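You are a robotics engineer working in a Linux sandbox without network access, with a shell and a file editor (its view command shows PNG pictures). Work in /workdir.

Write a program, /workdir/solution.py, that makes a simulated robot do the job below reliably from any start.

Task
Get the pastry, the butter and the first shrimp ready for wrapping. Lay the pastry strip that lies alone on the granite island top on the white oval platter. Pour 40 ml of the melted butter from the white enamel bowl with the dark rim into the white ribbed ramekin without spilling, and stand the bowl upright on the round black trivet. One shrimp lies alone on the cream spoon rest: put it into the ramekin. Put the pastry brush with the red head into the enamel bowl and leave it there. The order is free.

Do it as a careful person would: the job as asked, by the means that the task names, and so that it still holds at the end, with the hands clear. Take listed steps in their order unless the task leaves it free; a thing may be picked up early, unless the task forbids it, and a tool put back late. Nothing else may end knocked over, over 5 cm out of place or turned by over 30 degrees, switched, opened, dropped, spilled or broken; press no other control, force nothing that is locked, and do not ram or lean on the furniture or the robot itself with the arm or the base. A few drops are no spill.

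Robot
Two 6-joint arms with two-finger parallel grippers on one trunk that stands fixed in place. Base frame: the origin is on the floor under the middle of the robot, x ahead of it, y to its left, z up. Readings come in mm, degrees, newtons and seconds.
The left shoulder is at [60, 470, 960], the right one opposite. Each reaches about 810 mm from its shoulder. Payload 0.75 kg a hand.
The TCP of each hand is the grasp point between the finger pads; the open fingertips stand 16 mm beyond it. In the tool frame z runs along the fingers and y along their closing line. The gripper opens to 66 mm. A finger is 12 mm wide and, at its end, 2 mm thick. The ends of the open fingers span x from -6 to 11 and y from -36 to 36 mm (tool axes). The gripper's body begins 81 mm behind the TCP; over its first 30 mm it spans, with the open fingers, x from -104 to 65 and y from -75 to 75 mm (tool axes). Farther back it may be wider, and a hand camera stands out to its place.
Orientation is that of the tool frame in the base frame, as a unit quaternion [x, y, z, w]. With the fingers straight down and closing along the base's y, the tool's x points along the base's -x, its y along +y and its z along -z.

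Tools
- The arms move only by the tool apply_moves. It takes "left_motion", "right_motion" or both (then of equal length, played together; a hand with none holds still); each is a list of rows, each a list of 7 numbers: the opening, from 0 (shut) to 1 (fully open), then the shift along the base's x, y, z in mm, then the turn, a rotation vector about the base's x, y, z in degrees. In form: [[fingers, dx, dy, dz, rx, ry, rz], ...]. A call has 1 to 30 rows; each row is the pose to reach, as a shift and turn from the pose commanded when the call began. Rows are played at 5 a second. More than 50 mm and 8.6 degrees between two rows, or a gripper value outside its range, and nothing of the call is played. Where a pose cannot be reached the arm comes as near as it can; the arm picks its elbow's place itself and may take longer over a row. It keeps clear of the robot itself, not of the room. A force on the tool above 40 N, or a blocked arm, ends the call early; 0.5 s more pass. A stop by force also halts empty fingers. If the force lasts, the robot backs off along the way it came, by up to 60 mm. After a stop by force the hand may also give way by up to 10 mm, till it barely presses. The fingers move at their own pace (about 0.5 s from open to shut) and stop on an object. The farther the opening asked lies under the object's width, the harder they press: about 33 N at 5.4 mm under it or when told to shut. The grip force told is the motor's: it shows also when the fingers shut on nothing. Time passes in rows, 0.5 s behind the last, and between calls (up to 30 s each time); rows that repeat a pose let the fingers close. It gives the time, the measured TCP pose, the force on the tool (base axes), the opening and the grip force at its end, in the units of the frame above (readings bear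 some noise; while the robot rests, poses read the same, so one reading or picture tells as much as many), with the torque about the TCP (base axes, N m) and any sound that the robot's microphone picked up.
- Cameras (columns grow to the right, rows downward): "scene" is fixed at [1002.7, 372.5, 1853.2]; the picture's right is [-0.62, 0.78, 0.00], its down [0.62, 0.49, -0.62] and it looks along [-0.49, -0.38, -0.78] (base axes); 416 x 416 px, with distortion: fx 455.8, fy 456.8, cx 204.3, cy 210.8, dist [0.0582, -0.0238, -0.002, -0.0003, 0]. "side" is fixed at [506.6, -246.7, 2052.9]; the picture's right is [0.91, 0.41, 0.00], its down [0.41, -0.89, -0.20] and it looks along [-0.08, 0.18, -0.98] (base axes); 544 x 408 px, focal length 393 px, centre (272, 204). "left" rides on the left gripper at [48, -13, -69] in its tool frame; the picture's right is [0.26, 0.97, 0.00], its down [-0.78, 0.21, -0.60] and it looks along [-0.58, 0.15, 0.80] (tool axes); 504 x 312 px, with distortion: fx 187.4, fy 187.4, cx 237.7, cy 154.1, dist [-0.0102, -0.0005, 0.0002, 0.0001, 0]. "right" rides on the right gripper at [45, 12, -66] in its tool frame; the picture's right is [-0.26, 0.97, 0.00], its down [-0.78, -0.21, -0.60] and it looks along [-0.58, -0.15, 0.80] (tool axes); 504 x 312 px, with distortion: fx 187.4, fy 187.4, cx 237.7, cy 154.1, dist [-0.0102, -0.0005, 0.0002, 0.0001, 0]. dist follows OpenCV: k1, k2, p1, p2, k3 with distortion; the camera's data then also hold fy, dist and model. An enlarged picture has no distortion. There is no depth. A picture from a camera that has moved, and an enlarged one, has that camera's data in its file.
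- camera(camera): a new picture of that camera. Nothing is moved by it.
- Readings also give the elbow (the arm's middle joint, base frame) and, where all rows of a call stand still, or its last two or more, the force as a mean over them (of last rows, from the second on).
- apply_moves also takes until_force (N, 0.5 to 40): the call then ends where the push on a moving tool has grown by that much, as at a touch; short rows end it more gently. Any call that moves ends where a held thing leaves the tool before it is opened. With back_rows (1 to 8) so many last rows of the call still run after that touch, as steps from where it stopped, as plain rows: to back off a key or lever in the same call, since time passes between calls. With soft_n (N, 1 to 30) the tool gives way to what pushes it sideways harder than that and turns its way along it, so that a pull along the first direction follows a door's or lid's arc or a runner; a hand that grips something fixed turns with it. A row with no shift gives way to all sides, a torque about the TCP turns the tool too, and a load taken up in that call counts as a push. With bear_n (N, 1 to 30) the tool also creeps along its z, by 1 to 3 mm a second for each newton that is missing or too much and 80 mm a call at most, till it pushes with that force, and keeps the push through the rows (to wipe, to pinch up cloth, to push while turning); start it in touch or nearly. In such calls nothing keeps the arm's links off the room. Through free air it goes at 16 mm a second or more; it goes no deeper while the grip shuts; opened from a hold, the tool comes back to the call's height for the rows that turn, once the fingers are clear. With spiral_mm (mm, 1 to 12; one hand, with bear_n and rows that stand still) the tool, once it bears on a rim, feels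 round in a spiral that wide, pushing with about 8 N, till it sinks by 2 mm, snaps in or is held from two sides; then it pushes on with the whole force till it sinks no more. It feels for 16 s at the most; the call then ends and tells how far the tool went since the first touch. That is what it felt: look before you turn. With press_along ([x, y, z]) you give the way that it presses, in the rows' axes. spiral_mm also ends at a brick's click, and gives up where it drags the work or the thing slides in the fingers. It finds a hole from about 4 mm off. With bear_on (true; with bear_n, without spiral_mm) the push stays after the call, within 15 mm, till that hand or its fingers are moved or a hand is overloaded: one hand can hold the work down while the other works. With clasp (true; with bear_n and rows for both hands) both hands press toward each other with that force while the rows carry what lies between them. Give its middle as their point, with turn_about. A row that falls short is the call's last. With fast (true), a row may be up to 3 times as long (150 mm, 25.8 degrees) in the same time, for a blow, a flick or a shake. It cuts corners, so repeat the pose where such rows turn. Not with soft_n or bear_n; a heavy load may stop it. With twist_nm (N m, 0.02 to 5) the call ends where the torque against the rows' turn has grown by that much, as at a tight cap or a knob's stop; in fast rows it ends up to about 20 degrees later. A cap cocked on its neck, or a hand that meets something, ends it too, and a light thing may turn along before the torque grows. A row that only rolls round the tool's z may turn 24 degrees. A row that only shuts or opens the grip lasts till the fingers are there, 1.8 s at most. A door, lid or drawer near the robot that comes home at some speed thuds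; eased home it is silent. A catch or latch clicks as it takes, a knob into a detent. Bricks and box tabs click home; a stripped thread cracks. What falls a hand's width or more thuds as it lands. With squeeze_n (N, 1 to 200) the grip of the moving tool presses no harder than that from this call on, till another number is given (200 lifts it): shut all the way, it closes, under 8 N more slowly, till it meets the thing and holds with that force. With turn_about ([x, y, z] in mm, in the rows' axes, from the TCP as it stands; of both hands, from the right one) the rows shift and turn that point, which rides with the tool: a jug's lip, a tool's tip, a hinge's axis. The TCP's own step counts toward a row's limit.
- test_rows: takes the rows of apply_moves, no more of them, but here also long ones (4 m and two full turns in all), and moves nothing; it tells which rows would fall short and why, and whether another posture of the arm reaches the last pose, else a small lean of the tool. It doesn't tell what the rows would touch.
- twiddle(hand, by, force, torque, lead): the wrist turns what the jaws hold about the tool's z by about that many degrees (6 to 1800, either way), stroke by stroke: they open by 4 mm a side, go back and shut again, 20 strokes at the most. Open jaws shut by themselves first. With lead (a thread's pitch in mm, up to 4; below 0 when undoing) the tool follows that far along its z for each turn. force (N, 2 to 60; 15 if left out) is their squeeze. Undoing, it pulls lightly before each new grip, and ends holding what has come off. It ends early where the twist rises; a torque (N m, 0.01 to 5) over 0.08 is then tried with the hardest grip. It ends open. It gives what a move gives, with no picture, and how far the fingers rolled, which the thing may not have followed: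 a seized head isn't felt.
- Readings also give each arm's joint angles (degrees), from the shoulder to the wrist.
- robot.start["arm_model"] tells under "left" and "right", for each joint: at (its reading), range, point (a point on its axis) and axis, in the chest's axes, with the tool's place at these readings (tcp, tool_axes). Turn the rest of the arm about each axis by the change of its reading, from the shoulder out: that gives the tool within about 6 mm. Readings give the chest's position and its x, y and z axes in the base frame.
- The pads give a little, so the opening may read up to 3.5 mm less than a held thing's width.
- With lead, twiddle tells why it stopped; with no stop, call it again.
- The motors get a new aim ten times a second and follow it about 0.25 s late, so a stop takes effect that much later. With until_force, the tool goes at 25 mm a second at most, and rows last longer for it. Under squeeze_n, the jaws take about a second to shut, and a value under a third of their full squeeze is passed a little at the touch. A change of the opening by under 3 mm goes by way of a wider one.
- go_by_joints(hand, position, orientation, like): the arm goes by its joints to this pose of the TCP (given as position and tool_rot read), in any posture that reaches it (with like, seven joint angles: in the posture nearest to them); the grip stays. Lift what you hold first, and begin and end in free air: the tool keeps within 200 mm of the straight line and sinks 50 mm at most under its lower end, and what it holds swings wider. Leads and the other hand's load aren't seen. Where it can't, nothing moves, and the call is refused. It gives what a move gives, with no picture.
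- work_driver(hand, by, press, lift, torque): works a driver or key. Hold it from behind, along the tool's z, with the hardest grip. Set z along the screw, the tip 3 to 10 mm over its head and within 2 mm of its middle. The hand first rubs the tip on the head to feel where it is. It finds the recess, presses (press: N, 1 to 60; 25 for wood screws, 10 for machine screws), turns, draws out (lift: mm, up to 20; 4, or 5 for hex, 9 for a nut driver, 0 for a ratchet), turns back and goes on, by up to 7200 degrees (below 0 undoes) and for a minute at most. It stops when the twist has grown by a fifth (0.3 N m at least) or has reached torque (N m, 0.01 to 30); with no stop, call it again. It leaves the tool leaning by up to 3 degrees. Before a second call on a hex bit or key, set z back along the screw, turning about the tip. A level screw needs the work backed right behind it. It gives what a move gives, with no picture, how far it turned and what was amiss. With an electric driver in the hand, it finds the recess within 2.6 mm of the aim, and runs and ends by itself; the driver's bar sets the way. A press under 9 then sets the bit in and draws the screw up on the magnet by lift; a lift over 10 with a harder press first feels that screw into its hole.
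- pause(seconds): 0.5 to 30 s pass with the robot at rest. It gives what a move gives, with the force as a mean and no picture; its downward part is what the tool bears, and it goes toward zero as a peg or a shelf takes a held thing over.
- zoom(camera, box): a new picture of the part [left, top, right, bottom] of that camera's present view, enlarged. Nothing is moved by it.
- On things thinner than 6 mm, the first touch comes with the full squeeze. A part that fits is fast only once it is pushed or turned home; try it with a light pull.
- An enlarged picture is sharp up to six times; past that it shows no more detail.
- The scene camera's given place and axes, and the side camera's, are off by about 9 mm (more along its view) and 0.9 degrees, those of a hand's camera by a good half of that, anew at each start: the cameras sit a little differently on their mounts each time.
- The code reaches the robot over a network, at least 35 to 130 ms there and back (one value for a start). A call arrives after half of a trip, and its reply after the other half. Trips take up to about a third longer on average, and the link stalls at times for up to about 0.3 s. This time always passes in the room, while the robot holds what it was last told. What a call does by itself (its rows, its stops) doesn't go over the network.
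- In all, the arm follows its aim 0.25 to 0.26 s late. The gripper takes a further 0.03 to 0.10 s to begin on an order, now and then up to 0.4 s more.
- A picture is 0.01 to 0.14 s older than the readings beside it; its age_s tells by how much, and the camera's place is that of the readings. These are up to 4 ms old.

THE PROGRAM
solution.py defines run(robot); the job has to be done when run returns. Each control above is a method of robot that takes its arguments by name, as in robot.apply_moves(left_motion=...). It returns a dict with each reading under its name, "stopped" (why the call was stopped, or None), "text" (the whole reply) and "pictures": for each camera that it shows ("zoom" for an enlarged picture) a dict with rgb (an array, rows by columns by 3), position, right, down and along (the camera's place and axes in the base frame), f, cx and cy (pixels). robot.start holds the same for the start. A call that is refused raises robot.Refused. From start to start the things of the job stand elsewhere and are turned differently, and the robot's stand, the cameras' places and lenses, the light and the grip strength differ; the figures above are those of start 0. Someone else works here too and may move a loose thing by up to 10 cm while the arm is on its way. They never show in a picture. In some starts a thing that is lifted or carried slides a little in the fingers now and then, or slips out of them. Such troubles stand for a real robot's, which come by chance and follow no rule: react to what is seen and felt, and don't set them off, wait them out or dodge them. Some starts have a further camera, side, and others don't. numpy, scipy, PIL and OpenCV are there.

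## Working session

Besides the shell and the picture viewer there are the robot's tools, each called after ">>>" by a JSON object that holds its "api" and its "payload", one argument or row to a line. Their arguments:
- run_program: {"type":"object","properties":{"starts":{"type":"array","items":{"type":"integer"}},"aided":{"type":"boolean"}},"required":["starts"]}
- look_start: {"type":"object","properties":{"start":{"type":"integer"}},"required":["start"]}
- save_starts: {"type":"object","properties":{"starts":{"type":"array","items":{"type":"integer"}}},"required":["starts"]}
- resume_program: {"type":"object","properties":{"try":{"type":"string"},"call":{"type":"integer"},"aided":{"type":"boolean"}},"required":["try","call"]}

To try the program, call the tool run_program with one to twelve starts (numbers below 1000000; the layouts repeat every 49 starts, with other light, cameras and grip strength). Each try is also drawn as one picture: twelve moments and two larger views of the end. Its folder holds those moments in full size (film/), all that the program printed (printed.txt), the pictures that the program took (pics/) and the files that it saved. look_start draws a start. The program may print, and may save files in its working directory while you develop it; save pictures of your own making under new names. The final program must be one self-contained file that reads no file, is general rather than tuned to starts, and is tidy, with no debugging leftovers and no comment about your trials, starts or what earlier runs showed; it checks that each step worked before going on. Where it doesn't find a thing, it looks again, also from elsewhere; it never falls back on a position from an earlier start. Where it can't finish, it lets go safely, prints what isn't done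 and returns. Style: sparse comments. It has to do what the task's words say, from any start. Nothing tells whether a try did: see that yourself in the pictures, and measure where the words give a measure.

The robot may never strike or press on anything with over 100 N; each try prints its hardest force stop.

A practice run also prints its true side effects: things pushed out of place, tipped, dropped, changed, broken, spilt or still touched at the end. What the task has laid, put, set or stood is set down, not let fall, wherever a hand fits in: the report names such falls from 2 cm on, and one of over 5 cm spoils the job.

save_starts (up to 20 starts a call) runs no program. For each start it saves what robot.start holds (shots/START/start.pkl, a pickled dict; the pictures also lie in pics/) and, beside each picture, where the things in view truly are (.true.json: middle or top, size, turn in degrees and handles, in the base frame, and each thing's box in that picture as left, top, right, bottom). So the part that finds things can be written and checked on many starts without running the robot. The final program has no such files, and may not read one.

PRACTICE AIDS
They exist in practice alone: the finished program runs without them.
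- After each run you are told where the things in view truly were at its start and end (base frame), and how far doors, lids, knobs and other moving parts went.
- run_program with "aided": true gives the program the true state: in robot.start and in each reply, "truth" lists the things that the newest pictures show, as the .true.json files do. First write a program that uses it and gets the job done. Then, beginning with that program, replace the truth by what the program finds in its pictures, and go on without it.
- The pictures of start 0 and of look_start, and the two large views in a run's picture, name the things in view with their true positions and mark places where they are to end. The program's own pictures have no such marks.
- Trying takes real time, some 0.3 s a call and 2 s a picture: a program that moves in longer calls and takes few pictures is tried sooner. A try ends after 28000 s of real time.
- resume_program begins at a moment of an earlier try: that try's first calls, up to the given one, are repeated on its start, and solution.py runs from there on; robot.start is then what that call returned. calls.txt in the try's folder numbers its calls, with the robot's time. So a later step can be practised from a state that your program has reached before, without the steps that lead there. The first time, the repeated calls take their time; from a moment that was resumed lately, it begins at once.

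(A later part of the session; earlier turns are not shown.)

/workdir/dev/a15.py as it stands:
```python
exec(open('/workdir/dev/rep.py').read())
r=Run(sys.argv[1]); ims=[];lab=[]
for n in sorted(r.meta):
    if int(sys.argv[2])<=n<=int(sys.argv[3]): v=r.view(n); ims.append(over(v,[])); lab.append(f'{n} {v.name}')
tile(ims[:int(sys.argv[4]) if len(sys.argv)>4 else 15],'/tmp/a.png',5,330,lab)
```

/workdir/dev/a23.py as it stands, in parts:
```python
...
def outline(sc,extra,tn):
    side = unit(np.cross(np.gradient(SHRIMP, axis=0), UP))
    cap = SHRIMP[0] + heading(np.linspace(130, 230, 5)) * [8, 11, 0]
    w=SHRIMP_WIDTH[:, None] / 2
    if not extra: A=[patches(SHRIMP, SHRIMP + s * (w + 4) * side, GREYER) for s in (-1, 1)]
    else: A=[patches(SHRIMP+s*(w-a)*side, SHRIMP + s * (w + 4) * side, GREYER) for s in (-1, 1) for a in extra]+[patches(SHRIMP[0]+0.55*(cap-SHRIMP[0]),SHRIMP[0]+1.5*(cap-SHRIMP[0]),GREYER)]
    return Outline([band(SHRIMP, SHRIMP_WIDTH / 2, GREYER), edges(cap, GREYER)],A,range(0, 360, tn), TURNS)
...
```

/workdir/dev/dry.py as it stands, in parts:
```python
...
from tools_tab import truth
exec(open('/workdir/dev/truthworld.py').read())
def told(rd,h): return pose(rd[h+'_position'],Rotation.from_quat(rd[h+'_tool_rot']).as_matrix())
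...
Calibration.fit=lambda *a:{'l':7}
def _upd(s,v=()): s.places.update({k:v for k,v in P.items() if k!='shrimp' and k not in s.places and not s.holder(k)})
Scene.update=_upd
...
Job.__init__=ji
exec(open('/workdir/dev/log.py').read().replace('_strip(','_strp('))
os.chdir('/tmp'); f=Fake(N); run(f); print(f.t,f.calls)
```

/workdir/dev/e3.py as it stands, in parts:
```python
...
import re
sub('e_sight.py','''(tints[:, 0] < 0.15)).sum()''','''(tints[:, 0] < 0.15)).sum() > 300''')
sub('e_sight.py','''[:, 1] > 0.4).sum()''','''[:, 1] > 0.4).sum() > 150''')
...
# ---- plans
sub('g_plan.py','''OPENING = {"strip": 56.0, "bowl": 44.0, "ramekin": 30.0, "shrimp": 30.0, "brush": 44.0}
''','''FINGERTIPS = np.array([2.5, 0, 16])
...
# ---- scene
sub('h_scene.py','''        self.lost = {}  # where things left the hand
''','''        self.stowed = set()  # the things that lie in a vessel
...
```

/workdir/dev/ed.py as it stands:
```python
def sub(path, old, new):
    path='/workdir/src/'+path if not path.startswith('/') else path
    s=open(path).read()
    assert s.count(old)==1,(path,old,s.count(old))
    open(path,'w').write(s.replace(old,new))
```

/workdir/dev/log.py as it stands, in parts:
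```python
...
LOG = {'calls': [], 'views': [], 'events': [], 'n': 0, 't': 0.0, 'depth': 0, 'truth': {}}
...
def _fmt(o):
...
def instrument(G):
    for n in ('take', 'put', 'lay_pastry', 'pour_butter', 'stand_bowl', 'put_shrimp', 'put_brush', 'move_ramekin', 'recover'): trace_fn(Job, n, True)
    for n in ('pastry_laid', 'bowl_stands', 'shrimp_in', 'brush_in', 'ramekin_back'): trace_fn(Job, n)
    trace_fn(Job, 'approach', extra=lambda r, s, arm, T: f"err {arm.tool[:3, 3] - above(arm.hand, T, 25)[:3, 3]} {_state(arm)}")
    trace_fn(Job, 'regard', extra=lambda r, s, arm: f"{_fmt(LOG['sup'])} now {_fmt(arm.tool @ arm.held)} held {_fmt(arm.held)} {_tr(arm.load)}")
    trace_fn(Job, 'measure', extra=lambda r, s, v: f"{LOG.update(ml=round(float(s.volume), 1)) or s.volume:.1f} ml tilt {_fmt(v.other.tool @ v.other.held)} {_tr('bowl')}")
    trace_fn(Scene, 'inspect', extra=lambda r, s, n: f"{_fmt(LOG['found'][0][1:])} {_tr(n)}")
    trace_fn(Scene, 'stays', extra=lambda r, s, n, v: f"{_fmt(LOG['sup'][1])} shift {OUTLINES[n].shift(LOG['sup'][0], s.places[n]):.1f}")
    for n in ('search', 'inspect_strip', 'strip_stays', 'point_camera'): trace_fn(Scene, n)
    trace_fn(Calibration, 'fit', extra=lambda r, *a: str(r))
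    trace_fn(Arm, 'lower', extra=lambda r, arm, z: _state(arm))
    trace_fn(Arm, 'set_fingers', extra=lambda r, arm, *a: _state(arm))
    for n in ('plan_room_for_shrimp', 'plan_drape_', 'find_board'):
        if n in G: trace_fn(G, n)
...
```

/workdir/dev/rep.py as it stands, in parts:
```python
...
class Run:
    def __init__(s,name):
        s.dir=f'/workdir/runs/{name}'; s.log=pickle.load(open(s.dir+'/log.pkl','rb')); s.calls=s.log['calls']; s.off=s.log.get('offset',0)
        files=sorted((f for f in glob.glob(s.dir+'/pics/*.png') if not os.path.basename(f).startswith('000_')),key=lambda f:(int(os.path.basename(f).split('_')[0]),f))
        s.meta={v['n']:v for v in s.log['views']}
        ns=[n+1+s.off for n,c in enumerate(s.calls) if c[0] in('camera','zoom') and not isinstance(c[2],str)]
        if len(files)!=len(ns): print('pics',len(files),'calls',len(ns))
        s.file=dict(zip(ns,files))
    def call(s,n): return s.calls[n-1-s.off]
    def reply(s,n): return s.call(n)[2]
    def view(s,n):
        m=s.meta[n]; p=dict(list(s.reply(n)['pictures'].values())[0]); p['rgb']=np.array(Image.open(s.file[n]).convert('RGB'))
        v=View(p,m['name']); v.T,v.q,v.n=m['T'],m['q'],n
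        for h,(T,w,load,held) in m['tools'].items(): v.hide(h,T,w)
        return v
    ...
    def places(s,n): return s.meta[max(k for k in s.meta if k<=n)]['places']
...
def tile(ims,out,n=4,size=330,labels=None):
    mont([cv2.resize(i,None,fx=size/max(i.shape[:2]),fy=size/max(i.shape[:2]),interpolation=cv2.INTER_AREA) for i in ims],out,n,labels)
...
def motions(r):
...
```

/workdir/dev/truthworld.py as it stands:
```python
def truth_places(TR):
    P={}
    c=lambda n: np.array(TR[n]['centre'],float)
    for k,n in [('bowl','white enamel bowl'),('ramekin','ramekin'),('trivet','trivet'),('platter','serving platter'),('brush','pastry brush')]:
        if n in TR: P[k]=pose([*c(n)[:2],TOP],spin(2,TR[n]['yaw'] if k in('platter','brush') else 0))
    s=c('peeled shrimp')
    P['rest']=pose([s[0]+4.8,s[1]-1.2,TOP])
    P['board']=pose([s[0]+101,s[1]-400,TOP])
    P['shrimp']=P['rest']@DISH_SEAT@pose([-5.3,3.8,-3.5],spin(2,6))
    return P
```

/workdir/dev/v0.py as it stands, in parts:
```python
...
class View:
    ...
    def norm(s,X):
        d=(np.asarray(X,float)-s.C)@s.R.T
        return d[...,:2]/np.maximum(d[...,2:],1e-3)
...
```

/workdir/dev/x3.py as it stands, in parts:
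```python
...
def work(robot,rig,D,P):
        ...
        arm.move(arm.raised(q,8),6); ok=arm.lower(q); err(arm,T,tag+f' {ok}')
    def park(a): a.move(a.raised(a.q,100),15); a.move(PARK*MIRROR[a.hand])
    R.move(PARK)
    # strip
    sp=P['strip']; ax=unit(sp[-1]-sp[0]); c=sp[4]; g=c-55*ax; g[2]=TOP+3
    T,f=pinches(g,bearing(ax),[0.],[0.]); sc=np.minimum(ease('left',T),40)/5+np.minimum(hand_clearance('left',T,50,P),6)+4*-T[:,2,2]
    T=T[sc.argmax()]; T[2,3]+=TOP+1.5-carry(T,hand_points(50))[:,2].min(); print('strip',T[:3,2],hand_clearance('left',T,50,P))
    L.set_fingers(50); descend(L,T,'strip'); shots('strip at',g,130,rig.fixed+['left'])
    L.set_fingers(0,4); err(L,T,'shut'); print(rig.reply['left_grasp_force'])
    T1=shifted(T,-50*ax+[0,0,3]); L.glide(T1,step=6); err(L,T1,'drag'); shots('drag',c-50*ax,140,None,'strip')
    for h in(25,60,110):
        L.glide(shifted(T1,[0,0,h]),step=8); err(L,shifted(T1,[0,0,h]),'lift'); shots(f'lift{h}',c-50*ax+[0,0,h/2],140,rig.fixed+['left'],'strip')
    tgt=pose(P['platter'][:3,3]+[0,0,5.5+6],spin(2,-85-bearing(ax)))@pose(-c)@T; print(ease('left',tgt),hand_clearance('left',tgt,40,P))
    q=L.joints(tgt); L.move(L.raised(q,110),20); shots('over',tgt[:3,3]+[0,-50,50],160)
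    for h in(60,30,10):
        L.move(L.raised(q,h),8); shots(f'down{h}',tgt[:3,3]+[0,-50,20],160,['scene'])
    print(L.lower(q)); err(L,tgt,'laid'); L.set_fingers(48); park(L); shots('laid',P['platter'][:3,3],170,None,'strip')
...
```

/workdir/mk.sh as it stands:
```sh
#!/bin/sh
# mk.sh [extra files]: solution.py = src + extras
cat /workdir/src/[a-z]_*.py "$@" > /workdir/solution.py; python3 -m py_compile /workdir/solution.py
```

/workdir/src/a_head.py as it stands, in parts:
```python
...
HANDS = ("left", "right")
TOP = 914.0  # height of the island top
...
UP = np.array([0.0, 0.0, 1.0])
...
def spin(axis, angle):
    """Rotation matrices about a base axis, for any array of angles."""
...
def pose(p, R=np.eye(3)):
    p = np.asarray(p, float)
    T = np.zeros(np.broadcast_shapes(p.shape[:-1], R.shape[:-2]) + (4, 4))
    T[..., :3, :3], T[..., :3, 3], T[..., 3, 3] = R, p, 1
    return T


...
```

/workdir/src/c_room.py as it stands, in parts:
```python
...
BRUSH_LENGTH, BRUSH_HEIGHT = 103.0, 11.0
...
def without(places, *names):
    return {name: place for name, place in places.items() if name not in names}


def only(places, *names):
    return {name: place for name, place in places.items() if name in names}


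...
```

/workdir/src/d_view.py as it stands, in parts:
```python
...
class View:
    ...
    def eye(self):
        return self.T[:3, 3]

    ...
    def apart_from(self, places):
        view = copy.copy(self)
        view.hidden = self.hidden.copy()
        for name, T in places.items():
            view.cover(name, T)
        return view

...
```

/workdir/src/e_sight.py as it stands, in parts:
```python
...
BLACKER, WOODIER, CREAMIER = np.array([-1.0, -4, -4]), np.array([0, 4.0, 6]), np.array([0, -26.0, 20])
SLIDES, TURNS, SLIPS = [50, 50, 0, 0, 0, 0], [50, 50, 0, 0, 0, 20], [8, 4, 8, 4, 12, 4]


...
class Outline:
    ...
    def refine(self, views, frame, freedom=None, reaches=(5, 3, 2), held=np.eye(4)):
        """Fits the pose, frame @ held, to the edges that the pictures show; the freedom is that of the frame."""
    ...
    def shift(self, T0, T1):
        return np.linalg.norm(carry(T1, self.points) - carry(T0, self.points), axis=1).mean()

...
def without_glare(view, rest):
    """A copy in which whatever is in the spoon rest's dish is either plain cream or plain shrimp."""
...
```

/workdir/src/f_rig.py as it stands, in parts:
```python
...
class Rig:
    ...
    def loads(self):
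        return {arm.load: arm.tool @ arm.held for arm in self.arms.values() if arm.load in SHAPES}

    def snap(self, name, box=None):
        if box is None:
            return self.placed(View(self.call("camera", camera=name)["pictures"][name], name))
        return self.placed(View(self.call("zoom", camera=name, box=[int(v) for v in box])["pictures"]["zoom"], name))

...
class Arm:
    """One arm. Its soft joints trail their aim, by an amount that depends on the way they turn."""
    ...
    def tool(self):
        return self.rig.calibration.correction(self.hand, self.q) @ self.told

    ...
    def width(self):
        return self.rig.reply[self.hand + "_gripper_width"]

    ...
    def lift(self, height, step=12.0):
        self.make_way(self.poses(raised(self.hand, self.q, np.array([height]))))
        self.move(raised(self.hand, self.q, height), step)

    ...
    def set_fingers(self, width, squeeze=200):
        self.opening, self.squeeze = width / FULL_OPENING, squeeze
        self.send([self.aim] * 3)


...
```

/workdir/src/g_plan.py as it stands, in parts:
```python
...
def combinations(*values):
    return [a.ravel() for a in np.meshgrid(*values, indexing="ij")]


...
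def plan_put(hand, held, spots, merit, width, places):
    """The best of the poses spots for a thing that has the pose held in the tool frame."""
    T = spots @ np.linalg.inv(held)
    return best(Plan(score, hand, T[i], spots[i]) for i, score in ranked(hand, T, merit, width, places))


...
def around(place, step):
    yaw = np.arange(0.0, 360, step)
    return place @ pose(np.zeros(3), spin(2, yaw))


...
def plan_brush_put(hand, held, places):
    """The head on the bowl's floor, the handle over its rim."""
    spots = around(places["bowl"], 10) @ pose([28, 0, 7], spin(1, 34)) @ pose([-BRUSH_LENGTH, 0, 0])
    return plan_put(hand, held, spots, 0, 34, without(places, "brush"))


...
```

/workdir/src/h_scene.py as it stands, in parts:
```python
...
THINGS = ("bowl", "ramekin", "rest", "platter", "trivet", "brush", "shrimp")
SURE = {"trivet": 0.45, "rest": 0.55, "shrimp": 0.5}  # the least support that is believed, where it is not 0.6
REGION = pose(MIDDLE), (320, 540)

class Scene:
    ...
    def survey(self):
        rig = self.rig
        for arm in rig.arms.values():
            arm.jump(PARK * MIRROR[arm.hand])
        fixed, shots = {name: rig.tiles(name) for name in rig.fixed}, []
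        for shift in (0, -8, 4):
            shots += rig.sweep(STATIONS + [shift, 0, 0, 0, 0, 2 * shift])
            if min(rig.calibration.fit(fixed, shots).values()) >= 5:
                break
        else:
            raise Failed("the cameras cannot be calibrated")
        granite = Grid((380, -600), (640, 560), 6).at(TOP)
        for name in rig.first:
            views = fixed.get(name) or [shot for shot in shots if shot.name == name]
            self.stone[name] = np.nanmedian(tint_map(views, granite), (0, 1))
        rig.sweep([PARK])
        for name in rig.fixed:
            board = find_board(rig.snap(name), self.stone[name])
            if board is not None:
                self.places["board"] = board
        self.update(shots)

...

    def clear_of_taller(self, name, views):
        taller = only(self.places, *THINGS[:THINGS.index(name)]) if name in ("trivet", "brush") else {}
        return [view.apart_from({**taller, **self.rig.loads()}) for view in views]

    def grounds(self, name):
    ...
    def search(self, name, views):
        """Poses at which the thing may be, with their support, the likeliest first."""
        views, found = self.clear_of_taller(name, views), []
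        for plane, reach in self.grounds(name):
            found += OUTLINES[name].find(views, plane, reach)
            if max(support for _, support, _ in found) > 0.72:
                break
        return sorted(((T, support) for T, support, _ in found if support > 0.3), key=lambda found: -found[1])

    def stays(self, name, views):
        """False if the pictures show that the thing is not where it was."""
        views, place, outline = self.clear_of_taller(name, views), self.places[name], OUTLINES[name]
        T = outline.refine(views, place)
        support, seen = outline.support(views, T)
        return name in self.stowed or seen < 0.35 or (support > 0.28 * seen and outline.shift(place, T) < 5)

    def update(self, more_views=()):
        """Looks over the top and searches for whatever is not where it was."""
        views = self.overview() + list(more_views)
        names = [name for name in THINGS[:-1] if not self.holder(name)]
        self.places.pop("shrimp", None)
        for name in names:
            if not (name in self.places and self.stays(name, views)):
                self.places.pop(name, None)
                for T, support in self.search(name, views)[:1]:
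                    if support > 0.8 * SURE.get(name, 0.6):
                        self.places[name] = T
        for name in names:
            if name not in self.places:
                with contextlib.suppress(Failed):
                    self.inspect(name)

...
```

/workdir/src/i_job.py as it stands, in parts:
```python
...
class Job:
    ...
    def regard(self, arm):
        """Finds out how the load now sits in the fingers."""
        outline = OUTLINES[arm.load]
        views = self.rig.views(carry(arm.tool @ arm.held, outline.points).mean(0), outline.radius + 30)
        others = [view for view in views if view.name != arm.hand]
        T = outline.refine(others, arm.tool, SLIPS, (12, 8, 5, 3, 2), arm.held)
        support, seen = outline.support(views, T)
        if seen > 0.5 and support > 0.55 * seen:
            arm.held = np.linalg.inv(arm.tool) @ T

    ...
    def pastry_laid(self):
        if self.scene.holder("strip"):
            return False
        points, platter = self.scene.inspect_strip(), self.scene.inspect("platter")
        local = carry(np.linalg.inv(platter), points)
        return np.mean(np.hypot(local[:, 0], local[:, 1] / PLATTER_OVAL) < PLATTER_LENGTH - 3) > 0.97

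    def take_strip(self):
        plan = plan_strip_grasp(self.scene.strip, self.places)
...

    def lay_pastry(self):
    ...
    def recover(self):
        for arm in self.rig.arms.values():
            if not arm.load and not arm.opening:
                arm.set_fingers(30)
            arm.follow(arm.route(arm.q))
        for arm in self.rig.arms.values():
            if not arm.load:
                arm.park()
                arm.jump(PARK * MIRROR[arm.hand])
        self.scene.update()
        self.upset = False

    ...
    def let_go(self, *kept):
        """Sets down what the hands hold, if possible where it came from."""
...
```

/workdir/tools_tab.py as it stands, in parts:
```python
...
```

```bash
cd /workdir/dev; cat > /tmp/e.py <<'EOF'
import sys; sys.path.insert(0,'/workdir/dev')
from ed import sub
sub('h_scene.py','''SURE = {"trivet": 0.45, "rest": 0.55, "shrimp": 0.5}  # the least support that is believed, where it is not 0.6
''','''TALLER = {"trivet": THINGS[:4], "brush": THINGS[:5], "shrimp": THINGS[:2]}  # what may hide a flat thing
SURE = {"trivet": 0.45, "rest": 0.55, "shrimp": 0.55}  # the least support that is believed, where it is not 0.6
''')
sub('h_scene.py','''    def clear_of_taller(self, name, views):
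        taller = only(self.places, *THINGS[:THINGS.index(name)]) if name in ("trivet", "brush") else {}
        return [view.apart_from({**taller, **self.rig.loads()}) for view in views]
''','''    def prepared(self, name, views):
        views = [view.apart_from({**only(self.places, *TALLER.get(name, ())), **self.rig.loads()}) for view in views]
        if name == "shrimp" and "rest" in self.places:
            return [without_glare(view, self.places["rest"]) for view in views]
        return views
''')
s=open('/workdir/src/h_scene.py').read().replace('self.clear_of_taller(','self.prepared('); open('/workdir/src/h_scene.py','w').write(s)
sub('h_scene.py','''        T = outline.refine(views, place)
        support, seen = outline.support(views, T)
        return name in self.stowed or seen < 0.35 or (support > 0.28 * seen and outline.shift(place, T) < 5)

    def update(self, more_views=()):
''','''        support, seen = outline.support(views, place)
        if name in self.stowed or seen < 0.35 or support > 0.42 * seen:
            return True
        T = outline.refine(views, place)
        return outline.support(views, T)[0] > 0.33 * seen and outline.shift(place, T) < 5

    def update(self, expected, more_views=()):
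''')
sub('h_scene.py','''            if name not in self.places:
                with contextlib''','''            if name in expected and name not in self.places:
                with contextlib''')
sub('h_scene.py','self.update(shots)','self.update(THINGS, shots)')
sub('i_job.py','self.scene.update()','self.scene.update(set(self.places))')
sub('e_sight.py','''SLIDES, TURNS, SLIPS = [50, 50, 0, 0, 0, 0], [50, 50, 0, 0, 0, 20], [8, 4, 8, 4, 12, 4]
''','''SLIDES, TURNS = [50, 50, 0, 0, 0, 0], [50, 50, 0, 0, 0, 20]
SLIPS = {"bowl": [8, 4, 8, 4, 12, 4], "brush": [6, 1, 6, 0.5, 8, 1]}  # between the fingers
''')
sub('i_job.py','arm.tool, SLIPS, (12','arm.tool, SLIPS[arm.load], (12')
sub('g_plan.py','''    spots = around(places["bowl"], 10) @ pose([28, 0, 7], spin(1, 34)) @ pose([-BRUSH_LENGTH, 0, 0])
    return plan_put(hand, held, spots, 0, 34, without(places, "brush"))
''','''    pitch, roll = combinations([34.0, 29, 39, 44], [0.0, -9, 9, -18, 18])
    tip = [28, 0, 7] + (2 * np.maximum(34 - pitch, 0) + abs(roll) / 4)[:, None] * UP
    spots = around(places["bowl"], 10)[:, None] @ pose(tip, spin(1, pitch) @ spin(0, roll)) @ pose([-BRUSH_LENGTH, 0, 0])
    merit = np.tile(-abs(pitch - 34) / 4 - abs(roll) / 7, len(spots))
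    return plan_put(hand, held, spots.reshape(-1, 4, 4), merit, 34, without(places, "brush"))
''')
sub('/workdir/dev/dry.py','def _upd(s,v=())','def _upd(s,e,v=())')
sub('/workdir/dev/log.py','''f"{_fmt(LOG['sup'][1])} shift''','''f"{_fmt(LOG['sup'][1])} shift''')
EOF
python3 /tmp/e.py; grep -n "shrimp" ../runs/013_start1/dev.txt | grep -E "inspect|search" | cut -c1-220; grep -n -E "set_fingers\(\w+ 40|lay_pastry|inspect_strip" ../runs/013_start{1,2}/dev.txt | cut -c1-200 | head -24; python3 p6.py 3 38 0 | sed 's/.*| brush/brush/'
```

```text
212:[479 547.4]    search(shrimp views:sc,sc,sc,sc,si,si,le,ri) -> ((<[586.2  28.8 933.1] x3 z17/-179>, 0.78), (<[591.6  44.7 934.7] x51 z17/-179>, 0.58), (<[574.1  25.3 929.5] x-50 z17/-179>, 0.50), (<[584.3   8.8 932.5
214:[484 551.9]    inspect(shrimp) -> <[585.8  28.9 933. ] x3 z17/-179> (0.79, 1.00) TRUE [584.0, 33.0, 932.0]   
250:[552 647.8]    search(shrimp views:sc,sc,sc,sc,si,si,le,ri) -> ((<[517.2  39.1 921. ] x26 z180/-90>, 0.61), (<[582.5  47.2 921. ] x13 z0/0>, 0.57), (<[340.2 -19.7 939. ] x-5 z0/0>, 0.56), (<[342.  -21.5 939. ] x-89 z
264:[619 709.0]    search(shrimp views:sc,ri,si,sc,ri,si,sc,ri,si,sc,ri,le,si,sc,le,si,sc,ri,si,sc,ri,si,sc,ri,si,sc,ri,le,si,sc,le,si) -> ((<[584.1  31.1 932.1] x4 z17/177>, 0.74), (<[589.8  12.1 934.1] x-136 z17/177>, 
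266:[625 714.2]    inspect(shrimp) -> <[582.1  28.6 931.6] x-3 z17/177> (0.78, 1.00) TRUE [580.0, 33.0, 932.0]   4s
../runs/013_start1/dev.txt:11:[ 55  73.1]  inspect_strip() -> pts2251@[469.5  98.2 918. ]  
../runs/013_start1/dev.txt:15:[ 60  77.4]  > lay_pastry()
../runs/013_start1/dev.txt:33:[107 140.7]    set_fingers(left 40) -> None <[516.7 321.1 941. ] x89 z180/-10> w40.1 q[-16.  26.  76.  -4.  79.  73.] e[ 0.2 -1.4 -0.2 -0.1 -0.  -0. ] F[1.6, -1.9, -0.6] 
../runs/013_start1/dev.txt:35:[122 149.9]  inspect_strip() -> pts5471@[510.8 314.9 925. ]  
../runs/013_start1/dev.txt:39:[128 153.3]  > lay_pastry()
../runs/013_start1/dev.txt:54:[156 192.2]  inspect_strip() -> pts2062@[477.1 416.  922.9]  
../runs/013_start1/dev.txt:58:[161 195.9]  > lay_pastry()
../runs/013_start1/dev.txt:73:[190 229.6]  inspect_strip() -> pts2153@[451.1 499.5 918. ]  
../runs/013_start1/dev.txt:77:[195 233.7]  > lay_pastry()
../runs/013_start1/dev.txt:94:[230 276.2]  inspect_strip() -> pts2291@[414.9 566.5 918. ]  
../runs/013_start1/dev.txt:98:[235 281.1]  > lay_pastry()
../runs/013_start1/dev.txt:112:[263 314.3]  inspect_strip() -> pts2142@[378.4 608.9 918. ]  
../runs/013_start1/dev.txt:116:[268 319.4]  > lay_pastry()
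../runs/013_start1/dev.txt:131:[303 366.0]  inspect_strip() -> pts2296@[366.5 629.8 918. ]  
../runs/013_start2/dev.txt:11:[ 61  75.3]  inspect_strip() -> pts2264@[471.  51. 918.]  
../runs/013_start2/dev.txt:15:[ 66  79.4]  > lay_pastry()
../runs/013_start2/dev.txt:31:[111 144.5]    set_fingers(left 40) -> None <[505.2 278.9 942.7] x91 z180/22> w0.0 q[-24.  27.  74.   2.  77.  64.] e[ 0.1 -1.3 -0.1 -0.  -0.2  0.5] F[2.7, -3.9, 1.1] 
../runs/013_start2/dev.txt:33:[128 153.9]  inspect_strip() -> pts2779@[433.4 190.6 927.4]  
../runs/013_start2/dev.txt:37:[134 158.0]  > lay_pastry()
../runs/013_start2/dev.txt:53:[163 197.8]  inspect_strip() -> pts1511@[309.4  94.1 918. ]  
../runs/013_start2/dev.txt:57:[168 201.3]  > lay_pastry()
../runs/013_start2/dev.txt:73:[212 267.4]    set_fingers(left 40) -> None <[507.1 278.5 940.6] x89 z180/-48> w40.0 q[-24.  28.  74.   2.  77.  66.] e[ 0.  -1.3 -0.4  0.  -0.   0. ] F[-8.4, 2.8, -3.8] 
../runs/013_start2/dev.txt:75:[228 276.6]  inspect_strip() -> pts1368@[503.6 232.3 924.8]  
brush  -0.0 r L  9 az  55 x 0.2   0.0 r L 43 az  80 x 0.7 22
brush  -5.9 r L 45 az -66 x-0.7   0.0 r L 79 az  80 x-1.0 21
brush  -0.1 r L 18 az  -9 x-0.3   0.0 r L 52 az  80 x-0.8 8
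```

```bash
cd /workdir/dev; cat > /tmp/q.py <<'EOF'
exec(open('/workdir/dev/rep.py').read())
r=Run('013_start2')
for n in range(108,116):
    c,kw,rp=r.call(n); print(n,c,{k:(np.array(v).round(2)[[0,-1]].tolist(),len(v)) if 'motion' in k else v for k,v in kw.items()},rp.get('t'),rp.get('left_gripper_width'),rp.get('left_grasp_force'),rp['stopped'])
print(r.reply(111)['text'][:900])
# all finger calls in all runs: asked vs read
import collections
for name in sorted(os.listdir('/workdir/runs')):
    if not name.startswith('013'): continue
    r=Run(name); last={h:1 for h in HANDS}
    for m in motions(r):
        h=m['hand']; f=m['fingers'][-1]; w=m['rp'][h+'_gripper_width']
        if f>last[h] and abs(w-66*f)>2: print(name,m['n'],h,last[h],round(66*f),w,m['rp']['t']-m['prev']['t'])
        last[h]=f
EOF
python3 /tmp/q.py; python3 a15.py 013_start1 108 128
```

```text
108 apply_moves {'left_motion': ([[0.0, -0.05, 0.02, -2.0, 0.1, 0.21, 0.0], [0.0, -0.05, 0.02, -2.0, 0.1, 0.21, 0.0]], 2), 'squeeze_n': 12} 136.7 0.0 19.4 None
109 apply_moves {'left_motion': ([[0.0, -0.06, 0.03, -2.0, 0.1, 0.21, 0.0], [0.0, -0.06, 0.03, -2.0, 0.1, 0.21, 0.0]], 2), 'squeeze_n': 12} 137.7 0.0 18.4 None
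110 apply_moves {'left_motion': ([[0.0, 0.23, -0.1, 11.01, -0.53, -1.17, 0.0], [0.0, 0.23, -0.1, 11.01, -0.53, -1.17, 0.0]], 1), 'squeeze_n': 12} 138.5 0.0 18.5 None
111 apply_moves {'left_motion': ([[0.61, 0.0, 0.0, 0.0, 0.0, 0.0, 0.0], [0.61, 0.0, 0.0, 0.0, 0.0, 0.0, 0.0]], 3), 'squeeze_n': 200} 144.5 0.0 0.1 None
112 apply_moves {'left_motion': ([[0.61, -0.01, 0.0, 11.92, -0.57, -1.26, -0.0], [0.61, -2.35, 1.06, 56.2, -2.69, -5.97, -0.0]], 7), 'squeeze_n': 200} 146.6 0.0 0.0 None
113 zoom {'camera': 'scene', 'box': [31, 70, 176, 245]} None None None None
114 zoom {'camera': 'scene', 'box': [31, 241, 176, 416]} None None None None
115 zoom {'camera': 'scene', 'box': [172, 70, 316, 245]} None None None None
t: 144.5
left_position: [510.1, 274.2, 942.8]
left_tool_rot: [0.698, 0.715, 0.021, 0.011]
left_ft_force: [2.7, -3.9, 1.1]
left_mean force: [1.4, -0.87, 0.64]
left_moment: [0.08, 0.35, 0.34]
left_gripper_width: 0.0
left_grasp_force: 0.1
left_joint angles: [24.3, 27.0, 0.0, 74.1, -1.9, 76.8, -64.0]
left_elbow: [233.2, 391.9, 1199.9]
right_position: [379.9, -124.5, 1170.0]
right_tool_rot: [0.053, 0.95, 0.306, -0.045]
right_ft_force: [-1.4, -0.8, 0.1]
right_mean force: [-1.57, -0.87, -0.43]
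right_moment: [-0.03, -0.01, -0.03]
right_gripper_width: 65.9
right_grasp_force: 0.2
right_joint angles: [34.6, 10.9, 0.0, 62.0, 30.9, 87.9, 45.2]
right_elbow: [155.1, -404.9, 1243.0]
left joints allow a turn about the tool's z of: [110.0, -240.0]
chest position: [0.1, 0.1, 960.0]
chest axes: [[1.0, 0.0, 0.0], [0.0, 1.0, 0.0], [0.0, 0.0, 1.0]]
013_start2 111 left 0.0 40 0.0 6.0
013_start2 124 left 0.6060606060606061 66 0.0 1.3000000000000114
```

View /tmp/a.png

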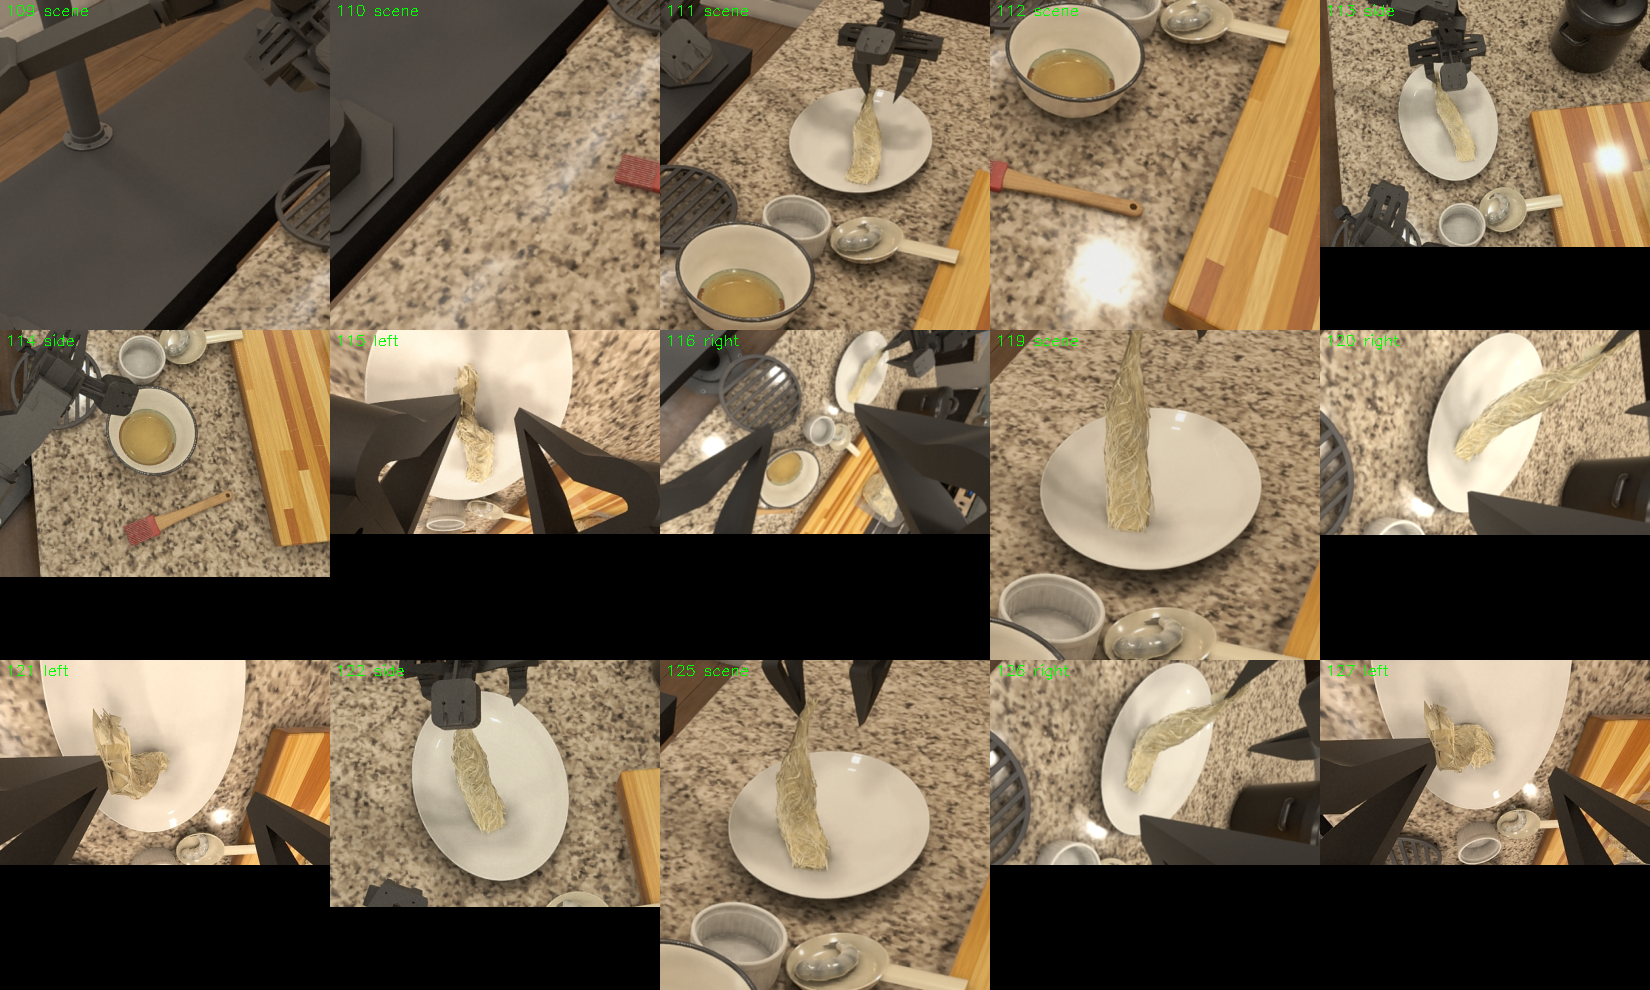

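```bash
cd /workdir/dev; cat > x5.py <<'EOF'


# ======== experiment: strip pinch widths
import random
_ends = strip_ends
AVOID = []
def strip_ends(points, inset):
    ends = list(_ends(points, inset))
    return [max(ends, key=lambda T: np.linalg.norm(T[:3, 3] - AVOID[-1]))] if AVOID else ends
_sf = Arm.set_fingers
SHUT = [0]
def _sf2(s, width, squeeze=200):
    if width == 0:
        _sf(s, SHUT[0], 200); LOG['grip'] = (s.width, s.rig.reply[s.hand + '_grasp_force'], round(s.tool[2, 3] - TOP, 1))
    else: _sf(s, width, squeeze)
Arm.set_fingers = _sf2
def _z(s):
    s.rig.snap('scene'); t = LOG['truth'].get('kataifi pastry strip', {}); return t.get('centre'), t.get('size')
def _run5(s):
    s.scene.survey()
    order = [3, 5, 7, 9]; random.Random(int(s.rig.first['scene'].eye[0] * 10)).shuffle(order)
    for k in range(3):
        SHUT[0] = order[k]
        try:
            s.pastry_laid(); arm = s.take_strip(); a = _z(s)
            if a[0][2] < 965: print('w', SHUT[0], LOG['grip'], 'NOT HELD', a); arm.load = None; arm.set_fingers(40); continue
            s.lay_pastry(); AVOID.append(s.taken_at['strip'][:3, 3] * 0 + arm.tool[:3, 3]); w = arm.width; arm.lift(50); b = _z(s)
            print('w', SHUT[0], LOG['grip'], 'z', a[0][2], 'open', w, 'end', b)
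        except Failed as e:
            print('w', SHUT[0], 'failed', e); s.let_go(); s.recover()
    s.pastry_laid()
Job.run = _run5
EOF
cd ..; ./mk.sh dev/log.py dev/x5.py; cd dev; python3 dry.py 0 | tail -3; grep -E "LIMIT|JUMP|GAP|TILT|FAILED" dev.txt | head
```

```text
t 427.0999999999996 calls 311 fails [] ml 38.9
427.0999999999996 311
[125 156.0]    TILT 30.433101844208096
[160 196.3]    TILT 52.699178844868314
[164 202.3]    TILT 44.889110324619466
```

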